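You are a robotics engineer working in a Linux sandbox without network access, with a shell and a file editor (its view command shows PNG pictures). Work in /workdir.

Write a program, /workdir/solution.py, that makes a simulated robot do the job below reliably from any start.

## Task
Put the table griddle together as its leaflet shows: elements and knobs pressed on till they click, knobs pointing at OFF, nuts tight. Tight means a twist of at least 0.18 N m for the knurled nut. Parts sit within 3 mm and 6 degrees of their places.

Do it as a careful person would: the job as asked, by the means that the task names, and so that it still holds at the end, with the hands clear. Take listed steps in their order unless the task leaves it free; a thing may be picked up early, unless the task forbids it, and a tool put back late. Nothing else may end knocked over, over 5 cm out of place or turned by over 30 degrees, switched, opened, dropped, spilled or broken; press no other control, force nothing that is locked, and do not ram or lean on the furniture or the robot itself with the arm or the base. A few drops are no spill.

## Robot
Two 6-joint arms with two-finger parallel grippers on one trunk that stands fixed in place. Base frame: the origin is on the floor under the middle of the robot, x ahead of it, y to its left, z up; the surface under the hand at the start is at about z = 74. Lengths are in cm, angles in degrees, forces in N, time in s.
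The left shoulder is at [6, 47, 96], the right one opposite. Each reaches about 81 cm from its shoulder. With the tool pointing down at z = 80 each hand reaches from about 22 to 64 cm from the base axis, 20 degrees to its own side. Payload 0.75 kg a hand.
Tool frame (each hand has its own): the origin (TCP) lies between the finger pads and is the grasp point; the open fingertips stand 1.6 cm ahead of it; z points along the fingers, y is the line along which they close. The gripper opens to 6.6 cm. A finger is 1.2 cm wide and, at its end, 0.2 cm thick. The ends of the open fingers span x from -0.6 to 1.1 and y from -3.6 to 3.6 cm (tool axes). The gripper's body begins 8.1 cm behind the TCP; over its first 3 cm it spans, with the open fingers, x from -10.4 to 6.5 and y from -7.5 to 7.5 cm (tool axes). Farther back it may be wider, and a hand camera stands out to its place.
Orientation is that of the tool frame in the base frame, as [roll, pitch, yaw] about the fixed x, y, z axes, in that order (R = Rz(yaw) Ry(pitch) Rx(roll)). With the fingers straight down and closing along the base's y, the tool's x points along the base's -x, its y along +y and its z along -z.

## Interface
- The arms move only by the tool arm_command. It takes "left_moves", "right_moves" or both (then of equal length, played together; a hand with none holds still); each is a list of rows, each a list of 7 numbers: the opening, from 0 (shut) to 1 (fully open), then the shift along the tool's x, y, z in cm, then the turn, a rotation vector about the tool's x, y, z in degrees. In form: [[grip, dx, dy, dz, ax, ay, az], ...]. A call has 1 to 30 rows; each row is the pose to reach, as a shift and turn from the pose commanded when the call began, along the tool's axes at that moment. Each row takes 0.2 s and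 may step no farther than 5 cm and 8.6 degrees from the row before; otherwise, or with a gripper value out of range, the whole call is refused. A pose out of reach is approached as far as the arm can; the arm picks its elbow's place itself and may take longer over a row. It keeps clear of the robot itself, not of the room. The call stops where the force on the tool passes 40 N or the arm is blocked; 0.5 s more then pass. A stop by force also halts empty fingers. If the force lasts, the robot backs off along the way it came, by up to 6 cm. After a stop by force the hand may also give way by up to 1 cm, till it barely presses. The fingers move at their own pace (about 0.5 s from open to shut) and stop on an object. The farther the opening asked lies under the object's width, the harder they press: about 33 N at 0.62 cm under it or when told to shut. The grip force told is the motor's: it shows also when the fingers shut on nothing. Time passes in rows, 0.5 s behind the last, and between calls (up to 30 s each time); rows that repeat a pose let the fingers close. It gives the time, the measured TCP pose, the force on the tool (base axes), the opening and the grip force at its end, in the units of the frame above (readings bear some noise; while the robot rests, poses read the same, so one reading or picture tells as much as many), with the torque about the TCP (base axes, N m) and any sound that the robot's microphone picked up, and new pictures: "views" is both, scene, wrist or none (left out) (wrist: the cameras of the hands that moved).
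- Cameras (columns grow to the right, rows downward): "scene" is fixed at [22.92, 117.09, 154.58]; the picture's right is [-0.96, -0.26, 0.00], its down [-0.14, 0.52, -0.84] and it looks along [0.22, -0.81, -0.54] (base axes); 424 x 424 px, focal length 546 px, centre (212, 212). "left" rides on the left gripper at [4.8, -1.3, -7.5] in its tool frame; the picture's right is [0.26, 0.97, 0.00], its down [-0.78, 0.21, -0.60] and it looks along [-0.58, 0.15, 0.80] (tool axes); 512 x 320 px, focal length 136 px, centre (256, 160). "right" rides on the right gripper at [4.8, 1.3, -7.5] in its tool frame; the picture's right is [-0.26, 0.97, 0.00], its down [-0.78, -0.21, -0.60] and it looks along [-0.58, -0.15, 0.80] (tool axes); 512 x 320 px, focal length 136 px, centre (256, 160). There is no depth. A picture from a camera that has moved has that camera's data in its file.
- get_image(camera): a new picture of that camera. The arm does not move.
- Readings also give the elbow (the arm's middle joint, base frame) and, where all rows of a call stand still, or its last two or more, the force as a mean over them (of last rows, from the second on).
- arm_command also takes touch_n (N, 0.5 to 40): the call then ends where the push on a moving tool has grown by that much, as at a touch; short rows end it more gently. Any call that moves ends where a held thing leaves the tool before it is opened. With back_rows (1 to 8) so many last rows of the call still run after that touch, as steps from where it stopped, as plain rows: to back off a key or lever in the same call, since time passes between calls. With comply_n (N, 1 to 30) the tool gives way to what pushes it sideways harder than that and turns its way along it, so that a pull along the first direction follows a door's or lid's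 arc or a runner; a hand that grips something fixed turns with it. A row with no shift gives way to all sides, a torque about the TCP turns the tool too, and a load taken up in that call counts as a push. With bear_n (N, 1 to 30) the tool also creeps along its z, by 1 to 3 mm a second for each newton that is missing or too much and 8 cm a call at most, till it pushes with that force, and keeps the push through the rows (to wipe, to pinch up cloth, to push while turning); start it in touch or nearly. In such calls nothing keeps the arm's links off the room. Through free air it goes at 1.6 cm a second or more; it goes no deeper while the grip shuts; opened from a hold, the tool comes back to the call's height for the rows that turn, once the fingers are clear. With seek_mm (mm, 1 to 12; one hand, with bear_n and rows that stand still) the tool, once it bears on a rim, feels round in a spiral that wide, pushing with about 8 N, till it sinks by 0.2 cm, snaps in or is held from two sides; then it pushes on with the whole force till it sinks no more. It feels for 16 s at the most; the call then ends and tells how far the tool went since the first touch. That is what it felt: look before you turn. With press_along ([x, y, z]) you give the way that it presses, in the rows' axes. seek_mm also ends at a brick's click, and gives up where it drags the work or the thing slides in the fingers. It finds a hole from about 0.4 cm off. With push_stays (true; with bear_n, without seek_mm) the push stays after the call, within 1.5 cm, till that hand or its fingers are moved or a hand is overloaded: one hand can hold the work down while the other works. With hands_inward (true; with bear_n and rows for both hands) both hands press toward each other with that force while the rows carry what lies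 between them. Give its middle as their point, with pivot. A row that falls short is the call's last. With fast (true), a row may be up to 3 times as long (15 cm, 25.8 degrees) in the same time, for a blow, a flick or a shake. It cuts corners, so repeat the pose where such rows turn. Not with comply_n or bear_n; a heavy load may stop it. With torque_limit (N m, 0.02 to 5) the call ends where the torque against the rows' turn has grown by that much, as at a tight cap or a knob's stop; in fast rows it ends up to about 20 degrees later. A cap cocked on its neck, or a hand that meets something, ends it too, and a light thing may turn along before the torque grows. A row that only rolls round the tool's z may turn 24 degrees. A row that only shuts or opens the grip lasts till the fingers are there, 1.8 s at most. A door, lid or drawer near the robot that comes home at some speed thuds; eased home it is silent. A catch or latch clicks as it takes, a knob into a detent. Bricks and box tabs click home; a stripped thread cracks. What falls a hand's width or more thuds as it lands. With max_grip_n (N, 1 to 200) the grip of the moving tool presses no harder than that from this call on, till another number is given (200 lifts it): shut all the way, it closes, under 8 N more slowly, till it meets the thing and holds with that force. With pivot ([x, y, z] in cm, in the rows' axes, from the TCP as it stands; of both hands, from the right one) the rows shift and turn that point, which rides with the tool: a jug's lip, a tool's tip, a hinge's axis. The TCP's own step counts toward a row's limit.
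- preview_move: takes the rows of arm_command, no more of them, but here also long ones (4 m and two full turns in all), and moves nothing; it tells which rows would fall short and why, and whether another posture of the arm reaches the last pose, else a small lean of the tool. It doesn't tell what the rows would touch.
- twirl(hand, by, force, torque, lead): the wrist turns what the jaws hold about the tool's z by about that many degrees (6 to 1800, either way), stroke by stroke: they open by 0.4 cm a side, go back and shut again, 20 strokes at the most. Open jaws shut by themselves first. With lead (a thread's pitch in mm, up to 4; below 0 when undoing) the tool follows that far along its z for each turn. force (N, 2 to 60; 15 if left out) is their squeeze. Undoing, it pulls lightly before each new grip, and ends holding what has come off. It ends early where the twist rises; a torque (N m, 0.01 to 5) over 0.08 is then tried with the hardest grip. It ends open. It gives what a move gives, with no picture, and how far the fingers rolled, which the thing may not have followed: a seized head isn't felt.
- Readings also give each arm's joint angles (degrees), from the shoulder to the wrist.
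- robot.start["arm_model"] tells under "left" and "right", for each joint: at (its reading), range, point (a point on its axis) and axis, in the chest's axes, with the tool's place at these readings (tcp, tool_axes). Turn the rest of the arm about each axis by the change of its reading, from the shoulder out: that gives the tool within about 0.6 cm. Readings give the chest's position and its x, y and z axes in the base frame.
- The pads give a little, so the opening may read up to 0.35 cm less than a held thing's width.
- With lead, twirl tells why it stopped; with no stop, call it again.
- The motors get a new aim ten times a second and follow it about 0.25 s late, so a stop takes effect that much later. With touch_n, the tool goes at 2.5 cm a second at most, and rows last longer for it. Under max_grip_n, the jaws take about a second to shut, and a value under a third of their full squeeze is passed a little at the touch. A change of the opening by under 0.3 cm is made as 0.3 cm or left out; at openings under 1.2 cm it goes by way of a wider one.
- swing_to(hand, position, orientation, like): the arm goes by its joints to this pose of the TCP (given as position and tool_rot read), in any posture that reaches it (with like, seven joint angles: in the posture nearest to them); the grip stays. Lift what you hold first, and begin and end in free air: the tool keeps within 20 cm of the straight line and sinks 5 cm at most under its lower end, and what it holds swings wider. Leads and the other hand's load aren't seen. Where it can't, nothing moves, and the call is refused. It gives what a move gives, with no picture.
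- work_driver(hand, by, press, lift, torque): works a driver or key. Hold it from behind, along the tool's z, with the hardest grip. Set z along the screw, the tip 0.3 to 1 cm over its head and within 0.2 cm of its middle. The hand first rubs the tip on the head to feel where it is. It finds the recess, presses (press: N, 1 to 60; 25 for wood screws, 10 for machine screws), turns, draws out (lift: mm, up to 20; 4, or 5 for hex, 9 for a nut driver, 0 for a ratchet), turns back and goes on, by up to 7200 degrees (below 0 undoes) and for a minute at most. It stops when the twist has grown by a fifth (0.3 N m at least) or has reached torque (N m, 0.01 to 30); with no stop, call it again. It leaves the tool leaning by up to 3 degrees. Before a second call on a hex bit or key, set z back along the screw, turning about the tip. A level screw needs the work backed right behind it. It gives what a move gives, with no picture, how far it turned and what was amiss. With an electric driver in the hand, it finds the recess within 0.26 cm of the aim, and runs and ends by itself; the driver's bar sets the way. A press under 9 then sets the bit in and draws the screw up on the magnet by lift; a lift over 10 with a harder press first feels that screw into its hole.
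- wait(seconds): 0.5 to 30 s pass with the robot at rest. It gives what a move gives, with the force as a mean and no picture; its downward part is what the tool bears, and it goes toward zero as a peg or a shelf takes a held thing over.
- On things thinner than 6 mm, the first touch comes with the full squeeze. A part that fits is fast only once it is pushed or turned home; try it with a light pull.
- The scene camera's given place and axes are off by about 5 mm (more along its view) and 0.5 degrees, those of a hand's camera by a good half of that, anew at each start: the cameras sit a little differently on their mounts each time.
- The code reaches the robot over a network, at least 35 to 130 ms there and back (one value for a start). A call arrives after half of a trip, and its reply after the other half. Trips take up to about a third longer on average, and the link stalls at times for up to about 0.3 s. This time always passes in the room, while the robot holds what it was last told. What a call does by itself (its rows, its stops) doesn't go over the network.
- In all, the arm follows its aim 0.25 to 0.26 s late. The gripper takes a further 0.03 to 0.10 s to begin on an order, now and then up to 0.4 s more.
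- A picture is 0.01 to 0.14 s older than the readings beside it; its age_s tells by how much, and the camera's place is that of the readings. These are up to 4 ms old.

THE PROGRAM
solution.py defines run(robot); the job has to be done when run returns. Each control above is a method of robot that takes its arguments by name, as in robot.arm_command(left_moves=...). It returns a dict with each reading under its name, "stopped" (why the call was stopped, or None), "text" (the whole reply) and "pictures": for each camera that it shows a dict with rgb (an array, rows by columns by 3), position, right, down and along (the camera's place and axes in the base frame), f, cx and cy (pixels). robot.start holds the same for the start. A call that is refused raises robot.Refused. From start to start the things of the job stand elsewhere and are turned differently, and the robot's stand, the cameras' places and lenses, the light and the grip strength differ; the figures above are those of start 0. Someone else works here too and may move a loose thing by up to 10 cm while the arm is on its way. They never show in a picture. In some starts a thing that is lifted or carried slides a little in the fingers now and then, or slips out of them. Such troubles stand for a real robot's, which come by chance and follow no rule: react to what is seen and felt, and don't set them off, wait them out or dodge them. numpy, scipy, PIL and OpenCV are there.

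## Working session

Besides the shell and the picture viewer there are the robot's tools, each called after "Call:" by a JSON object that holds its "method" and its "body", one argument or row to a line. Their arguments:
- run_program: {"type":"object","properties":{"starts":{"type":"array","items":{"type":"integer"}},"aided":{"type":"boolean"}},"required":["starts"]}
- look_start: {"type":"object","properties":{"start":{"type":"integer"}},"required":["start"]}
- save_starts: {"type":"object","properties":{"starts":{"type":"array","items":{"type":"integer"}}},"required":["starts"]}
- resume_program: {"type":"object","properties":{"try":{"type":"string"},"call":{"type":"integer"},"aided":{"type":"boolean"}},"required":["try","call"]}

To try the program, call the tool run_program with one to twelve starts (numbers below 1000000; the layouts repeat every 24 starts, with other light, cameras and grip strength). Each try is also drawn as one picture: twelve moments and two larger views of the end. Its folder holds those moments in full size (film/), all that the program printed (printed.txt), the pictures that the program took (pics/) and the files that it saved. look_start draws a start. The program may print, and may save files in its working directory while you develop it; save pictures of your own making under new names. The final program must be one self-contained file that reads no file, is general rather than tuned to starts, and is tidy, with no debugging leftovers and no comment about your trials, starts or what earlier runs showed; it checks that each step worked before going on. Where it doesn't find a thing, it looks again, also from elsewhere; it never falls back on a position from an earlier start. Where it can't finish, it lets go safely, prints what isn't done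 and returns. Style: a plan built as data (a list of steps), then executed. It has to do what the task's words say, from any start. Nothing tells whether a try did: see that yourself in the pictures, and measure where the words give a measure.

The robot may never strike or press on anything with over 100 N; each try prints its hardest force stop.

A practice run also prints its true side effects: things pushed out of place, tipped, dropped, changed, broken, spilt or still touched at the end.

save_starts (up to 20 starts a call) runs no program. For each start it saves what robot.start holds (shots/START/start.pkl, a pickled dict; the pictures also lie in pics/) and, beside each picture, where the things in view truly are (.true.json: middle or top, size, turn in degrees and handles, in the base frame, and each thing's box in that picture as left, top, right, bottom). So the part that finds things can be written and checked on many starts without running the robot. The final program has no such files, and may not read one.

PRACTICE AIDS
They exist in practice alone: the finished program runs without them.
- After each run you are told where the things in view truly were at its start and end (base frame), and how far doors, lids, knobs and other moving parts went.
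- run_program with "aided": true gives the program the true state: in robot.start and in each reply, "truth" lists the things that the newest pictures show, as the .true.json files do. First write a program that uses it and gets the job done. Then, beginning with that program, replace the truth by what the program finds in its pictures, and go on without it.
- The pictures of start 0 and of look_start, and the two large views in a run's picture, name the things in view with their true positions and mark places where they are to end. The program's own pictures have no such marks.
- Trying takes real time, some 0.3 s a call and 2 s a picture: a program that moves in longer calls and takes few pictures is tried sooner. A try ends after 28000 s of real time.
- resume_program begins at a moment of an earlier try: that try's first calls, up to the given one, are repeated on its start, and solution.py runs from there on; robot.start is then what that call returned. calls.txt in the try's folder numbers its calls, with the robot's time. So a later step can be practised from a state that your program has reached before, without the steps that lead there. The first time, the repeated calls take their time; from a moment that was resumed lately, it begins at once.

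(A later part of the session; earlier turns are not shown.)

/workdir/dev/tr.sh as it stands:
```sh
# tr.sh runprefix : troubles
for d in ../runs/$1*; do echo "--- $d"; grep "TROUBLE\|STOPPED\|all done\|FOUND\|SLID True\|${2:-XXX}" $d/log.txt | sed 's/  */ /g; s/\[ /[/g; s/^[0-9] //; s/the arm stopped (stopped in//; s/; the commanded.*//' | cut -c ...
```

Call:
{"method": "run_program", "body": {
  "starts": [113,114,115,116,117,118,119,120,121,122,123,124]
}}

```text
start 113: the program ran to its end; ended at 2059 s after 1089 calls; force stops 0; side effects: none; picture: runs/046_start113/film.png
truly, at the start (base frame, cm): griddle base middle [51.2, 9.3, 77.5], turned -86.0 degrees; long splash guard middle [42.3, -27.5, 77.7], turned 3.0 degrees; grease cup middle [34.2, -5.3, 75.4], turned -49.0 degrees; ceramic rest middle [68.6, -21.0, 74.6], turned -84.0 degrees; ribbed plate middle [34.3, 37.0, 75.3], turned -106.0 degrees; lock pin middle [26.9, -6.4, 75.5], turned 30.0 degrees; side handle middle [38.4, 48.8, 74.7], turned -93.0 degrees; short splash guard middle [34.7, -31.1, 77.7], turned 3.0 degrees; ceramic rest middle [60.6, -18.2, 74.6], turned 142.0 degrees; flat plate middle [49.9, 39.1, 75.3], turned -89.0 degrees; lock pin middle [34.4, 1.7, 75.5], turned 153.0 degrees; side handle middle [72.5, 39.1, 74.7], turned 179.0 degrees; short splash guard middle [50.1, -30.4, 77.7], turned 3.0 degrees; heating element middle [30.4, -18.1, 74.7], turned -93.0 degrees; heating element middle [44.8, -16.7, 74.7], turned 72.0 degrees; knurled nut middle [64.8, 35.9, 74.6], turned 170.0 degrees
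truly, at the end (base frame, cm): griddle base middle [52.6, 3.3, 77.5], turned -73.0 degrees; long splash guard middle [61.4, 6.0, 81.5], turned 107.0 degrees; grease cup middle [48.7, -8.3, 79.8], turned -73.0 degrees; ribbed plate middle [52.5, 9.9, 80.5], turned -73.0 degrees; lock pin middle [61.6, -0.5, 79.7], turned -4.0 degrees; side handle middle [49.8, 19.3, 79.1], turned -72.0 degrees; short splash guard middle [50.4, 16.6, 81.5], turned -163.0 degrees; flat plate middle [56.3, -2.1, 80.5], turned -73.0 degrees; lock pin middle [57.8, 11.5, 79.7], turned -82.0 degrees; side handle middle [59.3, -11.3, 79.1], turned 108.0 degrees; short splash guard middle [58.4, -8.7, 81.5], turned 17.0 degrees; knurled nut middle [49.7, 19.2, 80.4], turned -26.0 degrees; knurled nut middle [59.3, -11.3, 80.4], turned 67.0 degrees; control knob middle [46.0, -0.9, 81.2], turned -73.0 degrees; control knob middle [44.2, 4.6, 81.2], turned -72.0 degrees; control knob middle [42.5, 10.1, 81.2], turned -73.0 degrees
Trying again: the arm stopped (stopped in row 7 (left hand): the held thing left the tool; the commanded pose is now the measured one)
Trying again: the arm stopped (stopped in row 6 (right hand): the held thing left the tool; the commanded pose is now the measured one)
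Trying again: the flat plate is not seen where it should be

start 114: the program ran to its end; ended at 2281 s after 1086 calls; force stops 0; side effects: tg pin block was pushed out of place; picture: runs/046_start114/film.png
truly, at the start (base frame, cm): griddle base middle [55.4, 1.0, 77.5], turned -91.0 degrees; long splash guard middle [45.4, -34.3, 77.7], turned 0.0 degrees; grease cup middle [39.4, 7.8, 75.4], turned -100.0 degrees; ceramic rest middle [68.1, -34.1, 74.6], turned -165.0 degrees; ribbed plate middle [39.4, 27.2, 75.3], turned -82.0 degrees; lock pin middle [28.8, 20.9, 75.5], turned -101.0 degrees; side handle middle [36.9, 38.3, 74.7], turned -83.0 degrees; short splash guard middle [37.7, -37.5, 77.7], turned 0.0 degrees; ceramic rest middle [67.0, -20.0, 74.6], turned -3.0 degrees; flat plate middle [54.8, 27.0, 75.3], turned -89.0 degrees; lock pin middle [37.6, -12.5, 75.5], turned 67.0 degrees; side handle middle [59.9, 38.4, 74.7], turned -89.0 degrees; short splash guard middle [53.1, -37.6, 77.7], turned 0.0 degrees; heating element middle [38.4, -23.1, 74.7], turned -83.0 degrees; knurled nut middle [69.7, 40.4, 74.6], turned -9.0 degrees; heating element middle [52.4, -24.2, 74.7], turned -77.0 degrees
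truly, at the end (base frame, cm): griddle base middle [38.6, -9.3, 77.5], turned -90.0 degrees; long splash guard middle [47.7, -9.3, 81.5], turned 90.0 degrees; grease cup middle [39.3, -16.2, 81.5], turned -114.0 degrees; ribbed plate middle [40.6, -3.0, 80.5], turned -90.0 degrees; lock pin middle [46.3, -15.5, 79.7], turned -82.0 degrees; side handle middle [40.6, 6.7, 79.1], turned -89.0 degrees; short splash guard middle [40.7, 4.1, 81.5], turned -179.0 degrees; flat plate middle [40.8, -15.7, 80.5], turned -89.0 degrees; lock pin middle [46.2, -3.0, 79.7], turned -64.0 degrees; side handle middle [40.7, -25.3, 79.1], turned -90.0 degrees; short splash guard middle [40.8, -22.7, 81.5], turned 0.0 degrees; knurled nut middle [40.8, -25.3, 80.4], turned -107.0 degrees; knurled nut middle [40.6, 6.7, 80.4], turned 40.0 degrees; control knob middle [66.2, 22.7, 75.2], turned 78.0 degrees; control knob middle [69.6, 33.4, 75.2], turned -112.0 degrees; control knob middle [69.2, -26.6, 75.2], turned 105.0 degrees
Trying again: the grease cup does not sit right
Trying again: the grease cup is not seen where it should be
Trying again: the grease cup is not seen where it should be
Trying again: the hand does not get to its place
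Trying again: the grease cup is not seen where it should be
Stopped, because the grease cup lies so that the fingers don't get at it. Not done: fit a grease cup; fit a knob; fit a knob; fit a knob; push the base back; put the pin block back

start 115: the program ran to its end; ended at 2000 s after 1069 calls; force stops 0; side effects: none; picture: runs/046_start115/film.png
truly, at the start (base frame, cm): griddle base middle [57.1, 5.5, 77.5], turned -92.0 degrees; long splash guard middle [50.4, -30.3, 77.7], turned 2.0 degrees; grease cup middle [33.2, -9.9, 75.4], turned -91.0 degrees; ceramic rest middle [66.6, -18.1, 74.6], turned -20.0 degrees; ribbed plate middle [39.7, 31.8, 75.3], turned -92.0 degrees; lock pin middle [30.3, 30.2, 75.5], turned 56.0 degrees; side handle middle [36.7, 44.1, 74.7], turned -113.0 degrees; short splash guard middle [42.8, -33.7, 77.7], turned 2.0 degrees; ceramic rest middle [58.6, -22.8, 74.6], turned 129.0 degrees; flat plate middle [55.6, 33.1, 75.3], turned -96.0 degrees; lock pin middle [41.0, -4.5, 75.5], turned -17.0 degrees; side handle middle [50.6, 44.3, 74.7], turned -92.0 degrees; short splash guard middle [58.2, -33.3, 77.7], turned 2.0 degrees; heating element middle [37.3, -20.1, 74.7], turned -92.0 degrees; knurled nut middle [61.2, 45.4, 74.6], turned 83.0 degrees; heating element middle [49.4, -20.2, 74.7], turned -91.0 degrees
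truly, at the end (base frame, cm): griddle base middle [57.5, 2.9, 77.5], turned -80.0 degrees; long splash guard middle [66.6, 4.5, 81.5], turned 100.0 degrees; grease cup middle [52.2, -8.1, 79.8], turned -80.0 degrees; ribbed plate middle [58.3, 9.4, 80.5], turned -80.0 degrees; lock pin middle [63.7, 10.4, 79.7], turned -49.0 degrees; side handle middle [56.6, 19.0, 79.1], turned -79.0 degrees; short splash guard middle [57.0, 16.6, 81.5], turned -170.0 degrees; flat plate middle [60.5, -3.1, 80.5], turned -80.0 degrees; lock pin middle [65.9, -2.1, 79.7], turned 74.0 degrees; side handle middle [62.3, -12.5, 79.1], turned 100.0 degrees; short splash guard middle [61.8, -9.9, 81.5], turned 10.0 degrees; knurled nut middle [56.7, 19.0, 80.4], turned 19.0 degrees; control knob middle [48.4, 10.9, 81.2], turned -80.0 degrees; control knob middle [50.4, -0.5, 81.2], turned -79.0 degrees; bun base middle [36.6, -52.0, 75.2], turned 90.0 degrees; bun top middle [36.6, -43.6, 75.6], turned 90.0 degrees
Trying again: one end of the short guard rests on the rim

start 116: the program ran to its end; ended at 1790 s after 911 calls; force stops 0; side effects: none; picture: runs/046_start116/film.png
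truly, at the start (base frame, cm): griddle base middle [56.1, -6.2, 77.5], turned -99.0 degrees; long splash guard middle [53.3, -41.9, 77.7], turned -4.0 degrees; grease cup middle [34.8, -20.2, 75.4], turned -52.0 degrees; ceramic rest middle [59.6, -30.9, 74.6], turned -82.0 degrees; ribbed plate middle [38.8, 22.0, 75.3], turned -91.0 degrees; lock pin middle [30.8, -7.8, 75.5], turned 122.0 degrees; side handle middle [41.1, 33.8, 74.7], turned 58.0 degrees; short splash guard middle [45.4, -44.5, 77.7], turned -4.0 degrees; ceramic rest middle [66.7, -36.0, 74.6], turned -167.0 degrees; flat plate middle [55.2, 22.6, 75.3], turned -89.0 degrees; lock pin middle [32.3, 9.8, 75.5], turned -4.0 degrees; side handle middle [75.6, 29.2, 74.7], turned -97.0 degrees; short splash guard middle [60.8, -45.7, 77.7], turned -4.0 degrees; heating element middle [38.5, -31.4, 74.7], turned -89.0 degrees; knurled nut middle [55.9, 35.7, 74.6], turned 120.0 degrees; heating element middle [51.9, -31.2, 74.7], turned -90.0 degrees
truly, at the end (base frame, cm): griddle base middle [55.4, -6.1, 77.5], turned -91.0 degrees; long splash guard middle [64.7, -6.4, 81.5], turned 89.0 degrees; grease cup middle [48.0, -15.9, 79.8], turned 89.0 degrees; ribbed plate middle [57.5, 0.1, 80.5], turned -91.0 degrees; lock pin middle [63.0, -0.1, 79.7], turned 73.0 degrees; side handle middle [57.9, 9.8, 79.1], turned 89.0 degrees; short splash guard middle [57.7, 7.1, 81.5], turned 179.0 degrees; flat plate middle [57.2, -12.5, 80.5], turned -91.0 degrees; lock pin middle [62.7, -12.7, 79.7], turned 44.0 degrees; side handle middle [57.0, -22.2, 79.1], turned 89.0 degrees; short splash guard middle [57.1, -19.5, 81.5], turned -2.0 degrees; knurled nut middle [57.9, 9.8, 80.4], turned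 67.0 degrees; control knob middle [47.8, -8.0, 81.2], turned -91.0 degrees; control knob middle [48.1, 3.6, 81.2], turned -90.0 degrees; control knob middle [48.0, -2.2, 81.2], turned -91.0 degrees; bun top middle [36.5, -53.6, 75.6], turned 90.0 degrees

start 117: the program ran to its end; ended at 1837 s after 935 calls; force stops 0; side effects: none; picture: runs/046_start117/film.png
truly, at the start (base frame, cm): griddle base middle [54.3, 0.8, 77.5], turned -87.0 degrees; long splash guard middle [48.2, -37.4, 77.7], turned -3.0 degrees; grease cup middle [34.9, -16.5, 75.4], turned 110.0 degrees; ceramic rest middle [60.3, -27.3, 74.6], turned -102.0 degrees; ribbed plate middle [38.8, 27.0, 75.3], turned -91.0 degrees; lock pin middle [39.4, -0.8, 75.5], turned 91.0 degrees; side handle middle [34.7, 39.5, 74.7], turned -138.0 degrees; short splash guard middle [40.4, -40.3, 77.7], turned -3.0 degrees; ceramic rest middle [71.1, -39.1, 74.6], turned 150.0 degrees; flat plate middle [54.8, 27.0, 75.3], turned -89.0 degrees; lock pin middle [39.8, 7.6, 75.5], turned 178.0 degrees; side handle middle [48.6, 38.8, 74.7], turned -82.0 degrees; short splash guard middle [55.7, -41.0, 77.7], turned -3.0 degrees; heating element middle [38.4, -28.0, 74.7], turned 173.0 degrees; knurled nut middle [63.6, 41.0, 74.6], turned -72.0 degrees; heating element middle [50.6, -27.4, 74.7], turned -91.0 degrees
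truly, at the end (base frame, cm): griddle base middle [53.5, 0.7, 77.5], turned -77.0 degrees; long splash guard middle [62.6, 2.7, 81.5], turned 103.0 degrees; grease cup middle [48.7, -10.6, 79.8], turned 103.0 degrees; ribbed plate middle [54.1, 7.2, 80.5], turned -77.0 degrees; lock pin middle [62.2, -3.9, 79.7], turned -12.0 degrees; side handle middle [52.1, 16.8, 79.1], turned -77.0 degrees; short splash guard middle [52.5, 14.0, 81.5], turned -167.0 degrees; flat plate middle [56.8, -5.0, 80.5], turned -77.0 degrees; lock pin middle [59.4, 8.4, 79.7], turned 148.0 degrees; short splash guard middle [58.4, -11.9, 81.5], turned 12.0 degrees; knurled nut middle [52.0, 16.8, 80.4], turned -144.0 degrees; control knob middle [46.6, -3.0, 81.2], turned -77.0 degrees; control knob middle [44.1, 8.3, 81.2], turned -77.0 degrees; control knob middle [45.3, 2.6, 81.2], turned -77.0 degrees; bun top middle [36.5, -48.6, 75.6], turned 90.0 degrees; bun base middle [36.5, -57.0, 75.2], turned 90.0 degrees

start 118: the program ran to its end; ended at 1981 s after 1024 calls; force stops 0; side effects: none; picture: runs/046_start118/film.png
truly, at the start (base frame, cm): griddle base middle [52.1, 0.6, 77.5], turned -96.0 degrees; long splash guard middle [42.0, -37.8, 77.7], turned -1.0 degrees; grease cup middle [33.9, -14.3, 75.4], turned 158.0 degrees; ceramic rest middle [71.4, -22.0, 74.6], turned 102.0 degrees; ribbed plate middle [33.4, 28.2, 75.3], turned -88.0 degrees; lock pin middle [35.8, 4.4, 75.5], turned -140.0 degrees; side handle middle [31.4, 39.7, 74.7], turned -97.0 degrees; short splash guard middle [34.3, -40.9, 77.7], turned -1.0 degrees; ceramic rest middle [60.6, -26.7, 74.6], turned -86.0 degrees; flat plate middle [50.0, 28.0, 75.3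], turned -96.0 degrees; lock pin middle [26.3, -18.1, 75.5], turned -13.0 degrees; side handle middle [46.1, 38.5, 74.7], turned -90.0 degrees; short splash guard middle [49.7, -41.1, 77.7], turned -1.0 degrees; heating element middle [32.3, -29.1, 74.7], turned -97.0 degrees; knurled nut middle [55.0, 39.7, 74.6], turned 159.0 degrees; heating element middle [51.0, -28.1, 74.7], turned -103.0 degrees
truly, at the end (base frame, cm): griddle base middle [52.2, -2.0, 77.5], turned -82.0 degrees; long splash guard middle [61.1, -0.8, 81.5], turned 98.0 degrees; grease cup middle [46.5, -12.8, 79.8], turned 98.0 degrees; ribbed plate middle [53.2, 4.5, 80.5], turned -82.0 degrees; lock pin middle [58.7, 5.2, 79.7], turned 179.0 degrees; short splash guard middle [52.3, 11.3, 81.5], turned -172.0 degrees; flat plate middle [55.0, -8.1, 80.5], turned -82.0 degrees; side handle middle [56.4, -17.6, 79.1], turned 98.0 degrees; short splash guard middle [56.0, -14.8, 81.5], turned 8.0 degrees; control knob middle [45.0, -5.1, 81.2], turned -81.0 degrees; bun top middle [31.5, -48.6, 75.6], turned 90.0 degrees; bun top middle [39.8, -48.6, 75.6], turned 140.0 degrees; bun base middle [31.5, -57.0, 75.2], turned 90.0 degrees; bun base middle [39.8, -57.0, 75.2], turned 160.0 degrees; guard rack middle [41.6, -39.5, 75.1], turned -91.0 degrees; bun tray middle [44.0, -52.8, 74.4], turned -90.0 degrees
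Trying again: the arm stopped (stopped in row 6 (right hand): the held thing left the tool; the commanded pose is now the measured one)
Trying again: one end of the short guard rests on the rim

start 119: the program ran to its end; ended at 1831 s after 941 calls; force stops 0; side effects: none; picture: runs/046_start119/film.png
truly, at the start (base frame, cm): griddle base middle [53.4, -1.3, 77.5], turned -90.0 degrees; long splash guard middle [45.5, -36.5, 77.7], turned 6.0 degrees; grease cup middle [38.5, -4.3, 75.4], turned -20.0 degrees; ceramic rest middle [70.2, -28.6, 74.6], turned 103.0 degrees; ribbed plate middle [32.4, 27.4, 75.3], turned -91.0 degrees; lock pin middle [40.4, -9.8, 75.5], turned 163.0 degrees; side handle middle [32.3, 40.0, 74.7], turned -95.0 degrees; short splash guard middle [38.2, -40.5, 77.7], turned 6.0 degrees; ceramic rest middle [52.9, -24.6, 74.6], turned -152.0 degrees; flat plate middle [48.7, 26.0, 75.3], turned -106.0 degrees; lock pin middle [35.8, 2.2, 75.5], turned 156.0 degrees; side handle middle [64.0, 37.7, 74.7], turned -69.0 degrees; short splash guard middle [53.5, -38.9, 77.7], turned 6.0 degrees; heating element middle [30.2, -25.9, 74.7], turned 4.0 degrees; knurled nut middle [54.1, 39.0, 74.6], turned -121.0 degrees; heating element middle [42.7, -25.9, 74.7], turned -95.0 degrees
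truly, at the end (base frame, cm): griddle base middle [53.3, -1.5, 77.5], turned -89.0 degrees; long splash guard middle [62.2, -1.3, 81.5], turned 91.0 degrees; grease cup middle [46.3, -11.6, 79.8], turned -89.0 degrees; ribbed plate middle [55.1, 4.8, 80.5], turned -89.0 degrees; lock pin middle [60.8, -7.6, 79.7], turned -98.0 degrees; short splash guard middle [55.0, 11.8, 81.5], turned -179.0 degrees; flat plate middle [55.3, -7.8, 80.5], turned -89.0 degrees; lock pin middle [60.6, 4.9, 79.7], turned 118.0 degrees; side handle middle [55.5, -17.6, 79.1], turned 91.0 degrees; short splash guard middle [55.5, -14.8, 81.5], turned 1.0 degrees; knurled nut middle [55.6, -17.5, 80.4], turned -169.0 degrees; control knob middle [45.6, 2.0, 81.2], turned -89.0 degrees; control knob middle [45.5, 7.8, 81.2], turned -90.0 degrees; control knob middle [45.7, -3.8, 81.2], turned -89.0 degrees; bun top middle [31.5, -48.6, 75.6], turned 90.0 degrees; bun base middle [31.5, -57.0, 75.2], turned 90.0 degrees

start 120: the program ran to its end; ended at 1850 s after 986 calls; force stops 0; side effects: none; picture: runs/046_start120/film.png
truly, at the start (base frame, cm): griddle base middle [54.6, 4.5, 77.5], turned -93.0 degrees; long splash guard middle [44.6, -33.0, 77.7], turned 0.0 degrees; grease cup middle [34.1, -10.5, 75.4], turned -49.0 degrees; ceramic rest middle [60.4, -23.4, 74.6], turned -99.0 degrees; ribbed plate middle [40.1, 30.3, 75.3], turned -90.0 degrees; lock pin middle [30.9, -19.2, 75.5], turned -19.0 degrees; side handle middle [36.7, 42.8, 74.7], turned 61.0 degrees; short splash guard middle [36.9, -36.2, 77.7], turned 0.0 degrees; ceramic rest middle [67.8, -20.8, 74.6], turned 11.0 degrees; flat plate middle [54.3, 34.0, 75.3], turned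 -88.0 degrees; lock pin middle [39.9, 2.9, 75.5], turned -12.0 degrees; side handle middle [78.0, 41.8, 74.7], turned 113.0 degrees; short splash guard middle [52.3, -36.2, 77.7], turned 0.0 degrees; heating element middle [39.1, -22.0, 74.7], turned -89.0 degrees; knurled nut middle [64.1, 40.1, 74.6], turned -107.0 degrees; heating element middle [51.3, -24.0, 74.7], turned -97.0 degrees
truly, at the end (base frame, cm): griddle base middle [55.6, -1.3, 77.5], turned -81.0 degrees; long splash guard middle [64.7, 0.0, 81.5], turned 99.0 degrees; grease cup middle [50.0, -12.2, 79.8], turned 99.0 degrees; ribbed plate middle [56.5, 5.2, 80.5], turned -81.0 degrees; lock pin middle [62.0, 6.0, 79.7], turned 144.0 degrees; side handle middle [55.0, 14.8, 79.1], turned 99.0 degrees; short splash guard middle [55.4, 12.1, 81.5], turned -171.0 degrees; flat plate middle [58.5, -7.2, 80.5], turned -81.0 degrees; lock pin middle [63.9, -6.4, 79.7], turned -60.0 degrees; short splash guard middle [59.6, -14.2, 81.5], turned 9.0 degrees; knurled nut middle [55.1, 14.8, 80.4], turned 114.0 degrees; control knob middle [47.5, 1.2, 81.2], turned -81.0 degrees; control knob middle [46.6, 6.9, 81.2], turned -81.0 degrees; control knob middle [48.4, -4.6, 81.2], turned -81.0 degrees; bun top middle [36.6, -43.6, 75.6], turned 90.0 degrees; bun base middle [36.6, -52.0, 75.2], turned 90.0 degrees

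start 121: the program ran to its end; ended at 1923 s after 1036 calls; force stops 1, the hardest at 40 N; side effects: none; picture: runs/046_start121/film.png
truly, at the start (base frame, cm): griddle base middle [54.1, 1.5, 77.5], turned 92.0 degrees; long splash guard middle [46.4, -37.4, 77.7], turned 0.0 degrees; grease cup middle [39.4, -8.8, 75.4], turned 108.0 degrees; ceramic rest middle [69.2, -37.8, 74.6], turned -3.0 degrees; ribbed plate middle [33.0, 26.5, 75.3], turned -94.0 degrees; lock pin middle [30.9, -18.2, 75.5], turned 145.0 degrees; side handle middle [34.2, 37.8, 74.7], turned 84.0 degrees; short splash guard middle [38.7, -40.6, 77.7], turned 0.0 degrees; ceramic rest middle [63.3, -28.2, 74.6], turned -63.0 degrees; flat plate middle [47.9, 27.7, 75.3], turned -90.0 degrees; lock pin middle [28.3, 16.5, 75.5], turned 101.0 degrees; side handle middle [47.2, 40.6, 74.7], turned -84.0 degrees; short splash guard middle [54.1, -40.7, 77.7], turned 0.0 degrees; heating element middle [31.6, -27.1, 74.7], turned -84.0 degrees; knurled nut middle [55.6, 37.9, 74.6], turned -85.0 degrees; heating element middle [50.4, -27.8, 74.7], turned -55.0 degrees
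truly, at the end (base frame, cm): griddle base middle [54.2, 0.4, 77.5], turned 104.0 degrees; long splash guard middle [45.5, -1.8, 81.5], turned 104.0 degrees; grease cup middle [58.6, 11.7, 79.8], turned -76.0 degrees; ribbed plate middle [53.6, -6.2, 80.5], turned 104.0 degrees; side handle middle [48.3, 15.5, 79.1], turned -76.0 degrees; short splash guard middle [49.0, 12.7, 81.5], turned 14.0 degrees; flat plate middle [50.6, 6.0, 80.5], turned 104.0 degrees; side handle middle [56.0, -15.7, 79.1], turned 104.0 degrees; short splash guard middle [55.3, -12.9, 81.5], turned 14.0 degrees; knurled nut middle [48.3, 15.4, 80.4], turned -169.0 degrees; control knob middle [63.8, -7.0, 81.2], turned 104.0 degrees; control knob middle [62.4, -1.4, 81.2], turned 104.0 degrees; control knob middle [61.0, 4.3, 81.2], turned 104.0 degrees; bun top middle [31.6, -48.6, 75.6], turned 90.0 degrees; bun top middle [39.9, -48.6, 75.6], turned 140.0 degrees; bun base middle [31.6, -57.0, 75.2], turned 90.0 degrees
Trying again: the arm stopped (stopped in row 4 (right hand): the force on the tool passed its limit at 40 N (the readings are from after the stop); the commanded pose is now the measured one)

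start 122: the program ran to its end; ended at 1702 s after 948 calls; force stops 0; side effects: none; picture: runs/046_start122/film.png
truly, at the start (base frame, cm): griddle base middle [53.0, -0.5, 77.5], turned -86.0 degrees; long splash guard middle [44.0, -37.9, 77.7], turned 1.0 degrees; grease cup middle [30.2, -17.5, 75.4], turned 128.0 degrees; ceramic rest middle [62.5, -24.4, 74.6], turned 140.0 degrees; ribbed plate middle [33.5, 25.6, 75.3], turned -84.0 degrees; lock pin middle [37.6, -22.6, 75.5], turned 143.0 degrees; side handle middle [32.1, 39.6, 74.7], turned -122.0 degrees; short splash guard middle [36.4, -41.3, 77.7], turned 1.0 degrees; ceramic rest middle [75.0, -30.2, 74.6], turned 141.0 degrees; flat plate middle [50.6, 27.8, 75.3], turned -86.0 degrees; lock pin middle [37.1, 7.8, 75.5], turned 47.0 degrees; side handle middle [46.5, 37.6, 74.7], turned -91.0 degrees; short splash guard middle [51.8, -41.0, 77.7], turned 1.0 degrees; heating element middle [29.9, -27.4, 74.7], turned 0.0 degrees; knurled nut middle [57.8, 41.6, 74.6], turned 160.0 degrees; heating element middle [47.3, -29.2, 74.7], turned -98.0 degrees
truly, at the end (base frame, cm): griddle base middle [52.0, -0.7, 77.5], turned -82.0 degrees; long splash guard middle [61.1, 0.6, 81.5], turned 98.0 degrees; grease cup middle [46.3, -11.5, 79.8], turned 98.0 degrees; ribbed plate middle [53.0, 5.8, 80.5], turned -82.0 degrees; lock pin middle [60.3, -5.9, 79.7], turned 143.0 degrees; side handle middle [51.7, 15.4, 79.1], turned -81.0 degrees; short splash guard middle [52.0, 12.8, 81.5], turned -172.0 degrees; flat plate middle [54.8, -6.8, 80.5], turned -82.0 degrees; lock pin middle [58.5, 6.5, 79.7], turned 49.0 degrees; side handle middle [56.2, -16.3,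 79.1], turned 99.0 degrees; short splash guard middle [55.8, -13.6, 81.5], turned 8.0 degrees; knurled nut middle [51.7, 15.4, 80.4], turned 58.0 degrees; control knob middle [44.0, 1.9, 81.2], turned -82.0 degrees; control knob middle [44.8, -3.8, 81.2], turned -82.0 degrees; control knob middle [43.1, 7.6, 81.2], turned -81.0 degrees; bun top middle [31.5, -48.6, 75.6], turned 90.0 degrees

start 123: the program ran to its end; ended at 1932 s after 1053 calls; force stops 0; side effects: none; picture: runs/046_start123/film.png
truly, at the start (base frame, cm): griddle base middle [54.8, -11.6, 77.5], turned 90.0 degrees; long splash guard middle [40.1, -45.5, 77.7], turned -4.0 degrees; grease cup middle [34.0, -26.7, 75.4], turned -61.0 degrees; ceramic rest middle [64.4, -32.4, 74.6], turned 17.0 degrees; ribbed plate middle [37.8, 16.2, 75.3], turned -167.0 degrees; lock pin middle [36.3, 0.7, 75.5], turned -153.0 degrees; side handle middle [36.4, 28.3, 74.7], turned -94.0 degrees; short splash guard middle [32.2, -48.0, 77.7], turned -4.0 degrees; ceramic rest middle [72.0, -41.3, 74.6], turned 85.0 degrees; flat plate middle [53.8, 15.9, 75.3], turned 180.0 degrees; lock pin middle [27.1, -1.4, 75.5], turned -99.0 degrees; side handle middle [48.4, 29.0, 74.7], turned 78.0 degrees; short splash guard middle [47.6, -49.2, 77.7], turned -4.0 degrees; heating element middle [32.7, -36.4, 74.7], turned -90.0 degrees; knurled nut middle [67.6, 31.8, 74.6], turned 43.0 degrees; heating element middle [45.5, -36.4, 74.7], turned -90.0 degrees
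truly, at the end (base frame, cm): griddle base middle [53.9, -11.4, 77.5], turned 92.0 degrees; long splash guard middle [45.0, -11.8, 81.5], turned 92.0 degrees; grease cup middle [60.6, -1.3, 79.8], turned -88.0 degrees; ribbed plate middle [52.0, -17.7, 80.5], turned 92.0 degrees; side handle middle [51.5, 4.5, 79.1], turned -88.0 degrees; short splash guard middle [51.4, 1.7, 81.5], turned 2.0 degrees; flat plate middle [51.6, -5.2, 80.5], turned 92.0 degrees; side handle middle [52.3, -27.5, 79.1], turned -88.0 degrees; short splash guard middle [52.2, -24.7, 81.5], turned 2.0 degrees; knurled nut middle [52.4, -27.5, 80.4], turned -70.0 degrees; control knob middle [61.8, -20.7, 81.2], turned 91.0 degrees; control knob middle [61.6, -14.9, 81.2], turned 92.0 degrees; control knob middle [61.4, -9.1, 81.2], turned 92.0 degrees; bun top middle [31.6, -58.6, 75.6], turned 90.0 degrees; guard rack middle [39.9, -47.0, 75.1], turned -94.0 degrees; bun top middle [39.9, -58.6, 75.6], turned 140.0 degrees

start 124: the program ran to its end; ended at 1865 s after 1013 calls; force stops 0; side effects: none; picture: runs/046_start124/film.png
truly, at the start (base frame, cm): griddle base middle [51.2, 10.8, 77.5], turned -92.0 degrees; long splash guard middle [42.8, -27.4, 77.7], turned 2.0 degrees; grease cup middle [28.5, -7.8, 75.4], turned 161.0 degrees; ceramic rest middle [66.3, -23.8, 74.6], turned 3.0 degrees; ribbed plate middle [33.8, 37.5, 75.3], turned -85.0 degrees; lock pin middle [36.6, -9.3, 75.5], turned -134.0 degrees; side handle middle [31.5, 49.1, 74.7], turned -89.0 degrees; short splash guard middle [35.2, -30.9, 77.7], turned 2.0 degrees; ceramic rest middle [61.1, -17.6, 74.6], turned -120.0 degrees; flat plate middle [51.1, 37.0, 75.3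], turned -95.0 degrees; lock pin middle [31.1, 12.1, 75.5], turned -84.0 degrees; side handle middle [43.2, 49.7, 74.7], turned -90.0 degrees; short splash guard middle [50.6, -30.3, 77.7], turned 2.0 degrees; heating element middle [32.8, -18.5, 74.7], turned -99.0 degrees; knurled nut middle [61.4, 47.4, 74.6], turned 16.0 degrees; heating element middle [50.6, -17.4, 74.7], turned -80.0 degrees
truly, at the end (base frame, cm): griddle base middle [54.1, 1.3, 77.5], turned -80.0 degrees; long splash guard middle [63.0, 2.8, 81.5], turned 100.0 degrees; grease cup middle [48.9, -9.8, 79.8], turned 100.0 degrees; ribbed plate middle [54.9, 7.8, 80.5], turned -80.0 degrees; lock pin middle [62.6, -3.6, 79.7], turned -70.0 degrees; side handle middle [53.2, 17.4, 79.1], turned -79.0 degrees; short splash guard middle [53.7, 14.6, 81.5], turned -170.0 degrees; flat plate middle [57.2, -4.6, 80.5], turned -80.0 degrees; lock pin middle [60.4, 8.8, 79.7], turned -69.0 degrees; short splash guard middle [58.5, -11.5, 81.5], turned 10.0 degrees; knurled nut middle [53.3, 17.4, 80.4], turned -55.0 degrees; control knob middle [46.0, 3.6, 81.2], turned -79.0 degrees; control knob middle [45.0, 9.3, 81.2], turned -80.0 degrees; control knob middle [47.1, -2.1, 81.2], turned -79.0 degrees; bun base middle [31.5, -47.0, 75.2], turned 90.0 degrees; bun top middle [31.5, -38.6, 75.6], turned 90.0 degrees
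Trying again: the heating element is not seen where it should be
```

```bash
cd /workdir/dev; W=150 sh tr.sh 046 | head -120; wc -l src/*.py ../solution.py
```

```text
--- ../runs/046_start113
[101 177s] TROUBLE  row 7 (left hand): the held thing left the tool
[118 203s] FOUND pin block [30.28 3.02 74.08] 0.05 
[151 261s] SLID True 0.56 0.73 2.31 [-0.25 0.06 0.62 0.55 3.79 -1.31] 
[448 771s] TROUBLE  row 6 (right hand): the held thing left the tool
[465 803s] FOUND heating element [49.98 -7.64 74.04] 0.02 
[517 914s] TROUBLE the flat plate is not seen where it should be
[527 933s] FOUND flat plate [49.38 33.01 74.02] 0.08 
[1088 2054s] == all done, cpu 134.46
--- ../runs/046_start114
[883 1738s] SLID True 0.49 0.59 1.69 [-0.1 0.01 -0.04 -0.65 5.92 -0.66] knocked
[892 1760s] SLID True 0.47 0.73 2.89 [-0.29 0.01 -0.07 0.05 10.58 -0.57] knocked
[914 1808s] TROUBLE the grease cup does not sit right
[936 1869s] FOUND grease cup [34.41 -18.97 80.11] 90.15 
[938 1885s] TROUBLE the grease cup is not seen where it should be
[950 1917s] FOUND grease cup [31.58 -18.98 79.94] 90.0 
[965 1974s] SLID True 0.57 0.8 2.86 [0.36 -0.03 -0.08 -0.1 -8.43 -0.54] 
[980 1996s] TROUBLE the grease cup is not seen where it should be
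[995 2034s] FOUND grease cup [43.62 -13.23 80.59] 90.12 
[1000 2063s] TROUBLE the hand does not get to its place
[1015 2101s] FOUND grease cup [44.31 -12.29 80.15] 90.0 
[1043 2160s] TROUBLE the grease cup is not seen where it should be
[1085 2264s] FOUND grease cup [31.11 -3.17 76.59] 91.25 
[1085 2264s] STOPPED the grease cup lies so that the fingers don't get at it
--- ../runs/046_start115
[815 1492s] TROUBLE one end of the short guard rests on the rim
[1068 1995s] == all done, cpu 106.67
--- ../runs/046_start116
[910 1784s] == all done, cpu 102.69
--- ../runs/046_start117
[934 1832s] == all done, cpu 100.62
--- ../runs/046_start118
[258 448s] SLID True 0.62 0.84 2.32 [0.58 0.01 0.45 0.31 -0.64 0.2 ] 
[713 1368s] TROUBLE  row 6 (right hand): the held thing left the tool
[764 1458s] FOUND rack [39.17 -39.68 73.58] 0.8 
[800 1560s] TROUBLE one end of the short guard rests on the rim
[1023 1976s] == all done, cpu 117.97
--- ../runs/046_start119
[940 1826s] == all done, cpu 96.6
--- ../runs/046_start120
[108 184s] SLID True 0.62 0.75 1.74 [-0.13 -0.06 0.44 -0.46 2.1 0.49] 
[985 1845s] == all done, cpu 111.2
--- ../runs/046_start121
[960 1791s] TROUBLE  row 4 (right hand): the force on the tool passed its limit at 40 N (the readings are from after the stop)
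[1035 1918s] == all done, cpu 117.52
--- ../runs/046_start122
[947 1697s] == all done, cpu 97.7
--- ../runs/046_start123
[1052 1928s] == all done, cpu 120.86
--- ../runs/046_start124
[312 522s] TROUBLE the heating element is not seen where it should be
[322 542s] FOUND heating element [57.39 -12.56 74.12] 0.05 
[1012 1860s] == all done, cpu 117.21
   105 src/a_geometry.py
   113 src/b_shape.py
    67 src/c_hand.py
   162 src/c_parts.py
   353 src/d_vision.py
   111 src/e_kinematics.py
   286 src/f_arm.py
   142 src/g_kinds.py
   270 src/h_world.py
   224 src/i_planner.py
   238 src/j_survey.py
   349 src/k_skills.py
   518 src/l_fitter.py
    56 src/m_plan.py
  3091 ../solution.py
  6085 total
```

```bash
cd /workdir/dev; grep -n "== step" ../runs/046_start114/printed.txt | tail -8; cat lg.sh; cat tr.sh
```

```text
# lg.sh run from_call to_call [maxlevel]
awk -v a=${2:-0} -v b=${3:-99999} -v l=${4:-1} '{n=substr($2,2)+0} n>=a && n<=b && $1<=l' /workdir/runs/$1/log.txt | sed 's/ sd .*//; s/^[0-9] //; s/  */ /g; s/\[ /[/g; s/ \]/]/g' | cut -c1-${W:-150}
# tr.sh runprefix : troubles
for d in ../runs/$1*; do echo "--- $d"; grep "TROUBLE\|STOPPED\|all done\|FOUND\|SLID True\|${2:-XXX}" $d/log.txt | sed 's/  */ /g; s/\[ /[/g; s/^[0-9] //; s/the arm stopped (stopped in//; s/; the commanded.*//' | cut -c1-${W:-150}; done
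```

```bash
cd /workdir/dev; grep "== step" ../runs/046_start114/log.txt | tail -3; W=170 sh lg.sh 046_start114 858 915 3
```

```text
0 [814 1585s] == step 17 cpu 102.12
0 [838 1638s] == step 18 cpu 103.74
0 [861 1689s] == step 19 cpu 105.63
[859 1685s] measure base q 0.74 share 0.22 surprise 0.29 [-0.05 0.01 -0.07 -0.02 -0.2 0.18]
[859 1685s] CHECK long guard seated 0.5 astray 0.51 share 0.51 [0.07 0.05 0.28] [-0.5 0.85 -0.19] True
[861 1689s] measure base q 0.82 share 0.12 surprise 0.87 [-0.07 -0.14 -0.11 0.86 -0.06 -0.17]
[861 1689s] CHECK ENDS long guard right 0.72 0.67 [0.01 -0.04 -0.22 1.35 0.13 0.]
[861 1689s] == step 19 cpu 105.63
[861 1689s] choose 0.05 [(1.3, 'right')]
[861 1689s] pick grease cup right [62.64 -27.22 74.] lean 18.0 skew None opening 6.5 [24.81 58.21 52.08 -19.81 64.22 71.04]
[863 1693s] measure grease cup q 0.75 share 1.0 surprise 0.97 [0.12 0. -0.18 0.09 -0.04 0.02]
[864 1695s] approach [-0.19 -0.06 -0.46 -0.44 0.52 -0.07] lag [-0.29 0.25 0.45 0.49 -0.13 -0.28] F [0.4 0.3 1.3]
[865 1695s] measure grease cup q 0.77 share 1.0 surprise 0.94 [-0.02 0.02 -0.1 0.1 -0.08 -0.19]
[866 1699s] approach [-0.16 -0.05 -0.5 -0.2 0.41 0.07] lag [0.11 0.3 0.24 0.38 0.2 -0.16] F [0.3 0.6 1.7]
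[867 1702s] approach [-0.14 0.07 -0.29 0.09 0.31 -0.02] lag [0.08 0.39 0.29 0.15 0.16 -0.17] F [-0.2 0.1 1.7]
[868 1704s] gripped 5.08 of 5.2 [0.13 0.04 0.02 0.12 0.3 -0.03]
[870 1706s] measure grease cup q 0.72 share 0.78 surprise 0.63 [0.04 0.01 -0. -0.08 -0.21 -0.13]
[872 1712s] measure grease cup q 0.62 share 0.78 surprise 0.75 [0.03 -0.01 0.02 -0.64 -0.09 -0.29]
[872 1712s] measure base q 0.76 share 0.23 surprise 0.48 [-0.08 0.01 0.01 -0.11 -0.05 0.03]
[873 1715s] approach [0.11 0.19 0.26 0.21 -0.22 0.07] lag [0.07 0.21 0.35 0.27 -0.08 -0.06] F [-1.2 -0.8 0.4]
[874 1715s] measure grease cup q 0.51 share 0.77 surprise 1.89 [-0.01 -0.09 -0.1 -2.41 0.31 -0.13]
[874 1715s] measure base q 0.74 share 0.24 surprise 0.76 [-0.02 0.02 0.07 -0.16 0.09 0.03]
[875 1719s] approach [-0.12 0.14 0.44 0.46 0.33 -0.41] lag [0.13 -0.79 0.34 -0.36 0.51 -0.17] F [-5.7 -4.6 19.4]
[875 1719s] peck 0 offset [0. 0.] at [0.12 -0.14 0.96 -0.46 -0.33 0.41] sunk 0.44 of 0.62
[876 1722s] approach [-0.08 0.1 0.09 0.17 -0.07 0.14] lag [-0.03 0.25 0.06 0.28 0.13 -0.17] F [-0.1 0.2 2.]
[877 1722s] SLID False 0.51 0.54 1.29 [-0.13 0.04 0.1 0.47 5.38 -0.78] knocked
[877 1722s] measure grease cup q 0.51 share 0.77 surprise 2.49 [0.01 -0.19 -0. -4.15 0.28 -0.29]
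[877 1722s] measure base q 0.74 share 0.23 surprise 0.48 [0.02 -0.02 -0. -0.18 -0.03 0.]
[878 1726s] approach [-0.31 -0.1 0.26 -0.14 0.57 -0.02] lag [0.06 -0.8 0.05 -0.44 0.36 0.29] F [-3.9 -4.4 17.5]
[878 1726s] peck 1 offset [-0.05 0.05] at [0.2 0.2 1.14 0.14 -0.57 0.02] sunk 0.26 of 0.6
[879 1729s] approach [-0.26 0.03 0.28 0.13 0.58 -0.2] lag [0.09 -0.89 0.2 -0.31 0.49 -0.1] F [-4.5 -6. 18.4]
[879 1729s] peck 2 offset [0.01 -0.1] at [0.11 -0.14 1.12 -0.13 -0.58 0.2] sunk 0.28 of 0.58
[880 1732s] approach [-0.32 -0.2 0.28 -0.5 0.74 0.34] lag [0.15 -0.79 0.09 -0.51 0.12 0.84] F [-3.8 -3.2 14.4]
[880 1732s] peck 3 offset [0.08 0.1] at [0.2 0.31 1.12 0.5 -0.74 -0.34] sunk 0.28 of 0.56
[881 1736s] approach [-0.3 0.01 0.42 0.05 0.37 -0.03] lag [-0.09 -0.61 0.07 -0.03 0.32 -0.28] F [-2.3 -3.1 13.9]
[881 1736s] peck 4 offset [-0.14 -0.03] at [-0.08 -0.11 0.98 -0.05 -0.37 0.03] sunk 0.42 of 0.54
[882 1738s] approach [-0.07 -0.01 0.01 -0.16 0.02 -0.15] lag [-0.03 0.11 0.17 0.28 -0.23 -0.35] F [-0.5 0.3 1.7]
[883 1738s] SLID True 0.49 0.59 1.69 [-0.1 0.01 -0.04 -0.65 5.92 -0.66] knocked
[883 1738s] measure grease cup q 0.59 share 0.73 surprise 1.69 [0. -0.52 0.11 -12.77 0.32 0.43]
[883 1738s] measure base q 0.74 share 0.24 surprise 0.74 [-0.06 0.04 0.06 -0.09 0.08 -0.03]
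[885 1744s] approach [-0.27 -0.04 0.4 0.03 0.53 -0.17] lag [0.04 -0.61 0.15 -0.58 0.25 0.15] F [-2.1 -1.9 13.7]
[885 1744s] peck 5 offset [0.14 -0.09] at [0.14 -0.09 1. -0.03 -0.53 0.17] sunk 0.4 of 0.52
[886 1746s] approach [-0.06 0.06 -0.05 -0.03 0.08 0.06] lag [0.04 0.01 0.19 0.18 0. -0.15] F [-0.5 1.7 0.9]
[887 1746s] SLID False 0.62 0.66 1.12 [-0.02 0.01 -0.05 -0.63 2.69 -0.52] knocked
[887 1746s] measure grease cup q 0.62 share 0.74 surprise 3.17 [0.02 -0.21 0.08 -5.45 -0.21 -0.25]
[887 1746s] measure base q 0.73 share 0.21 surprise 0.59 [0.06 -0.05 0.03 0.04 -0.02 0.01]
[888 1750s] approach [-0.38 -0.03 0.25 0.19 0.71 -0.21] lag [-0.04 -0.71 0.01 -0.38 0.77 -0.32] F [-2. -4.2 16.7]
[888 1750s] peck 6 offset [-0.05 0.17] at [0.06 0.16 1.15 -0.19 -0.71 0.21] sunk 0.25 of 0.5
[889 1754s] approach [-0.37 -0.01 0.25 0.21 1. -0.39] lag [0.07 -0.76 0.21 -0.66 0.63 -0.24] F [-4.8 -3.8 18.5]
[889 1754s] peck 7 offset [-0.09 -0.17] at [-0.03 -0.19 1.15 -0.21 -1. 0.39] sunk 0.25 of 0.48
[890 1757s] approach [-0.32 0.02 0.41 0.19 0.52 -0.11] lag [-0.08 -0.63 0.09 0.12 0.4 -0.76] F [-0.6 -3.9 13.4]
[890 1757s] peck 8 offset [0.19 0.07] at [0.17 0.02 0.99 -0.19 -0.52 0.11] sunk 0.41 of 0.46
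[891 1760s] approach [-0.07 0.06 0.02 -0.19 0.06 0.18] lag [-0.02 0.09 0.26 -0.07 -0.15 0.27] F [0.2 -2.5 0.6]
[892 1760s] SLID True 0.47 0.73 2.89 [-0.29 0.01 -0.07 0.05 10.58 -0.57] knocked
[892 1760s] measure grease cup q 0.73 share 0.72 surprise 2.89 [-0.01 -0.56 0.26 -13.88 0.19 0.02]
[892 1760s] measure base q 0.69 share 0.26 surprise 0.44 [-0.03 0.01 0.04 -0.03 0.06 -0.09]
[894 1765s] approach [-0.4 -0.04 0.23 0.08 0.83 -0.3] lag [-0.13 -0.76 0.12 -0.34 0.52 -0.64] F [-4.5 -4.1 18.7]
[894 1765s] peck 9 offset [-0.2 0.08] at [-0.13 0.12 1.17 -0.08 -0.83 0.3] sunk 0.23 of 0.44
[895 1768s] approach [-0.13 0.1 0.08 0.08 0.25 0.59] lag [0.09 0.45 0. 0.15 0.41 0.36] F [-0.9 0.1 2.3]
[896 1768s] measure grease cup q 0.75 share 0.71 surprise 2.46 [-0.01 -0.19 0.07 -4.09 0.11 -0.02]
[896 1768s] measure base q 0.65 share 0.21 surprise 0.68 [0.06 0.03 0. 0.17 -0.14 -0.14]
[897 1772s] approach [-0.31 -0.08 0.21 -0.04 0.87 -0.07] lag [0.04 -0.62 -0.03 0.19 0.93 -0.67] F [-4. -6. 18.8]
[897 1772s] peck 10 offset [0.1 -0.21] at [0.05 -0.15 1.19 0.04 -0.87 0.07] sunk 0.21 of 0.42
[898 1775s] approach [-0.22 -0.19 0.21 -0.42 0.67 -0.05] lag [0.11 -0.82 -0.01 0.37 0.46 -0.76] F [-7.5 -5.6 20.6]
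[898 1775s] peck 11 offset [0.07 0.23] at [-0.05 0.37 1.19 0.42 -0.67 0.05] sunk 0.21 of 0.4
[899 1779s] approach [-0.36 -0.1 0.31 -0.15 0.87 -0.21] lag [-0.08 -0.51 0.03 -0.23 0.57 -0.5] F [-0.3 -3.8 16.4]
[899 1779s] peck 12 offset [-0.22 -0.13] at [-0.15 -0.13 1.09 0.15 -0.87 0.21] sunk 0.31 of 0.38
[900 1782s] approach [-0.24 -0.08 0.46 -0.13 0.38 -0.15] lag [-0.11 -0.52 0.01 0.24 0.18 -0.86] F [-1.9 -3.5 13.3]
[900 1782s] peck 13 offset [0.25 -0.06] at [0.18 -0.08 0.94 0.13 -0.38 0.15] sunk 0.46 of 0.36
[901 1782s] SLID False 0.6 0.85 4.39 [-0.25 0. -0.03 -0.53 8.87 -0.23] knocked
[901 1782s] measure grease cup q 0.6 share 0.52 surprise 2.73 [-0. -0.3 0.01 -2.79 0.06 -0.58]
[901 1782s] second look True [0.07 -0.09 0.87]
[903 1788s] sink 3 [0.54 -0.08 0.02 0.35 -2.29 -0.41] drop 0 [4.6 0.4 10.]
[908 1794s] measure base q 0.77 share 0.21 surprise 0.32 [-0.04 -0.11 -0.06 -0.02 -0.07 0.23]
[908 1794s] CHECK grease cup seated 0.33 astray 0.48 share 0.74 [-0.11 -0.11 -0.33] [-1.76 3.58 4.98] False
[910 1798s] measure base q 0.71 share 0.16 surprise 0.75 [0.06 0.09 0.02 -0.63 0.49 -0.08]
[910 1798s] CHECK grease cup seated 0.33 astray 0.53 share 0.76 [-0. 0.45 0.47] [-13.06 -2.07 -0.22] False
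[912 1802s] measure base q 0.81 share 0.19 surprise 0.92 [0. 0.13 0.18 -0.83 -0.08 0.11]
[912 1802s] CHECK grease cup seated 0.46 astray 0.53 share 0.96 [0.06 0.26 0.4] [-13.05 -0.86 0.45] False
[914 1808s] measure base q 0.7 share 0.14 surprise 0.43 [-0.09 -0.12 0.07 -0.15 -0.03 0.05]
[914 1808s] CHECK grease cup seated 0.39 astray 0.52 share 1.0 [0.02 0.29 0.32] [-14.11 -0.14 -0.18] False
[914 1808s] TROUBLE the grease cup does not sit right
```

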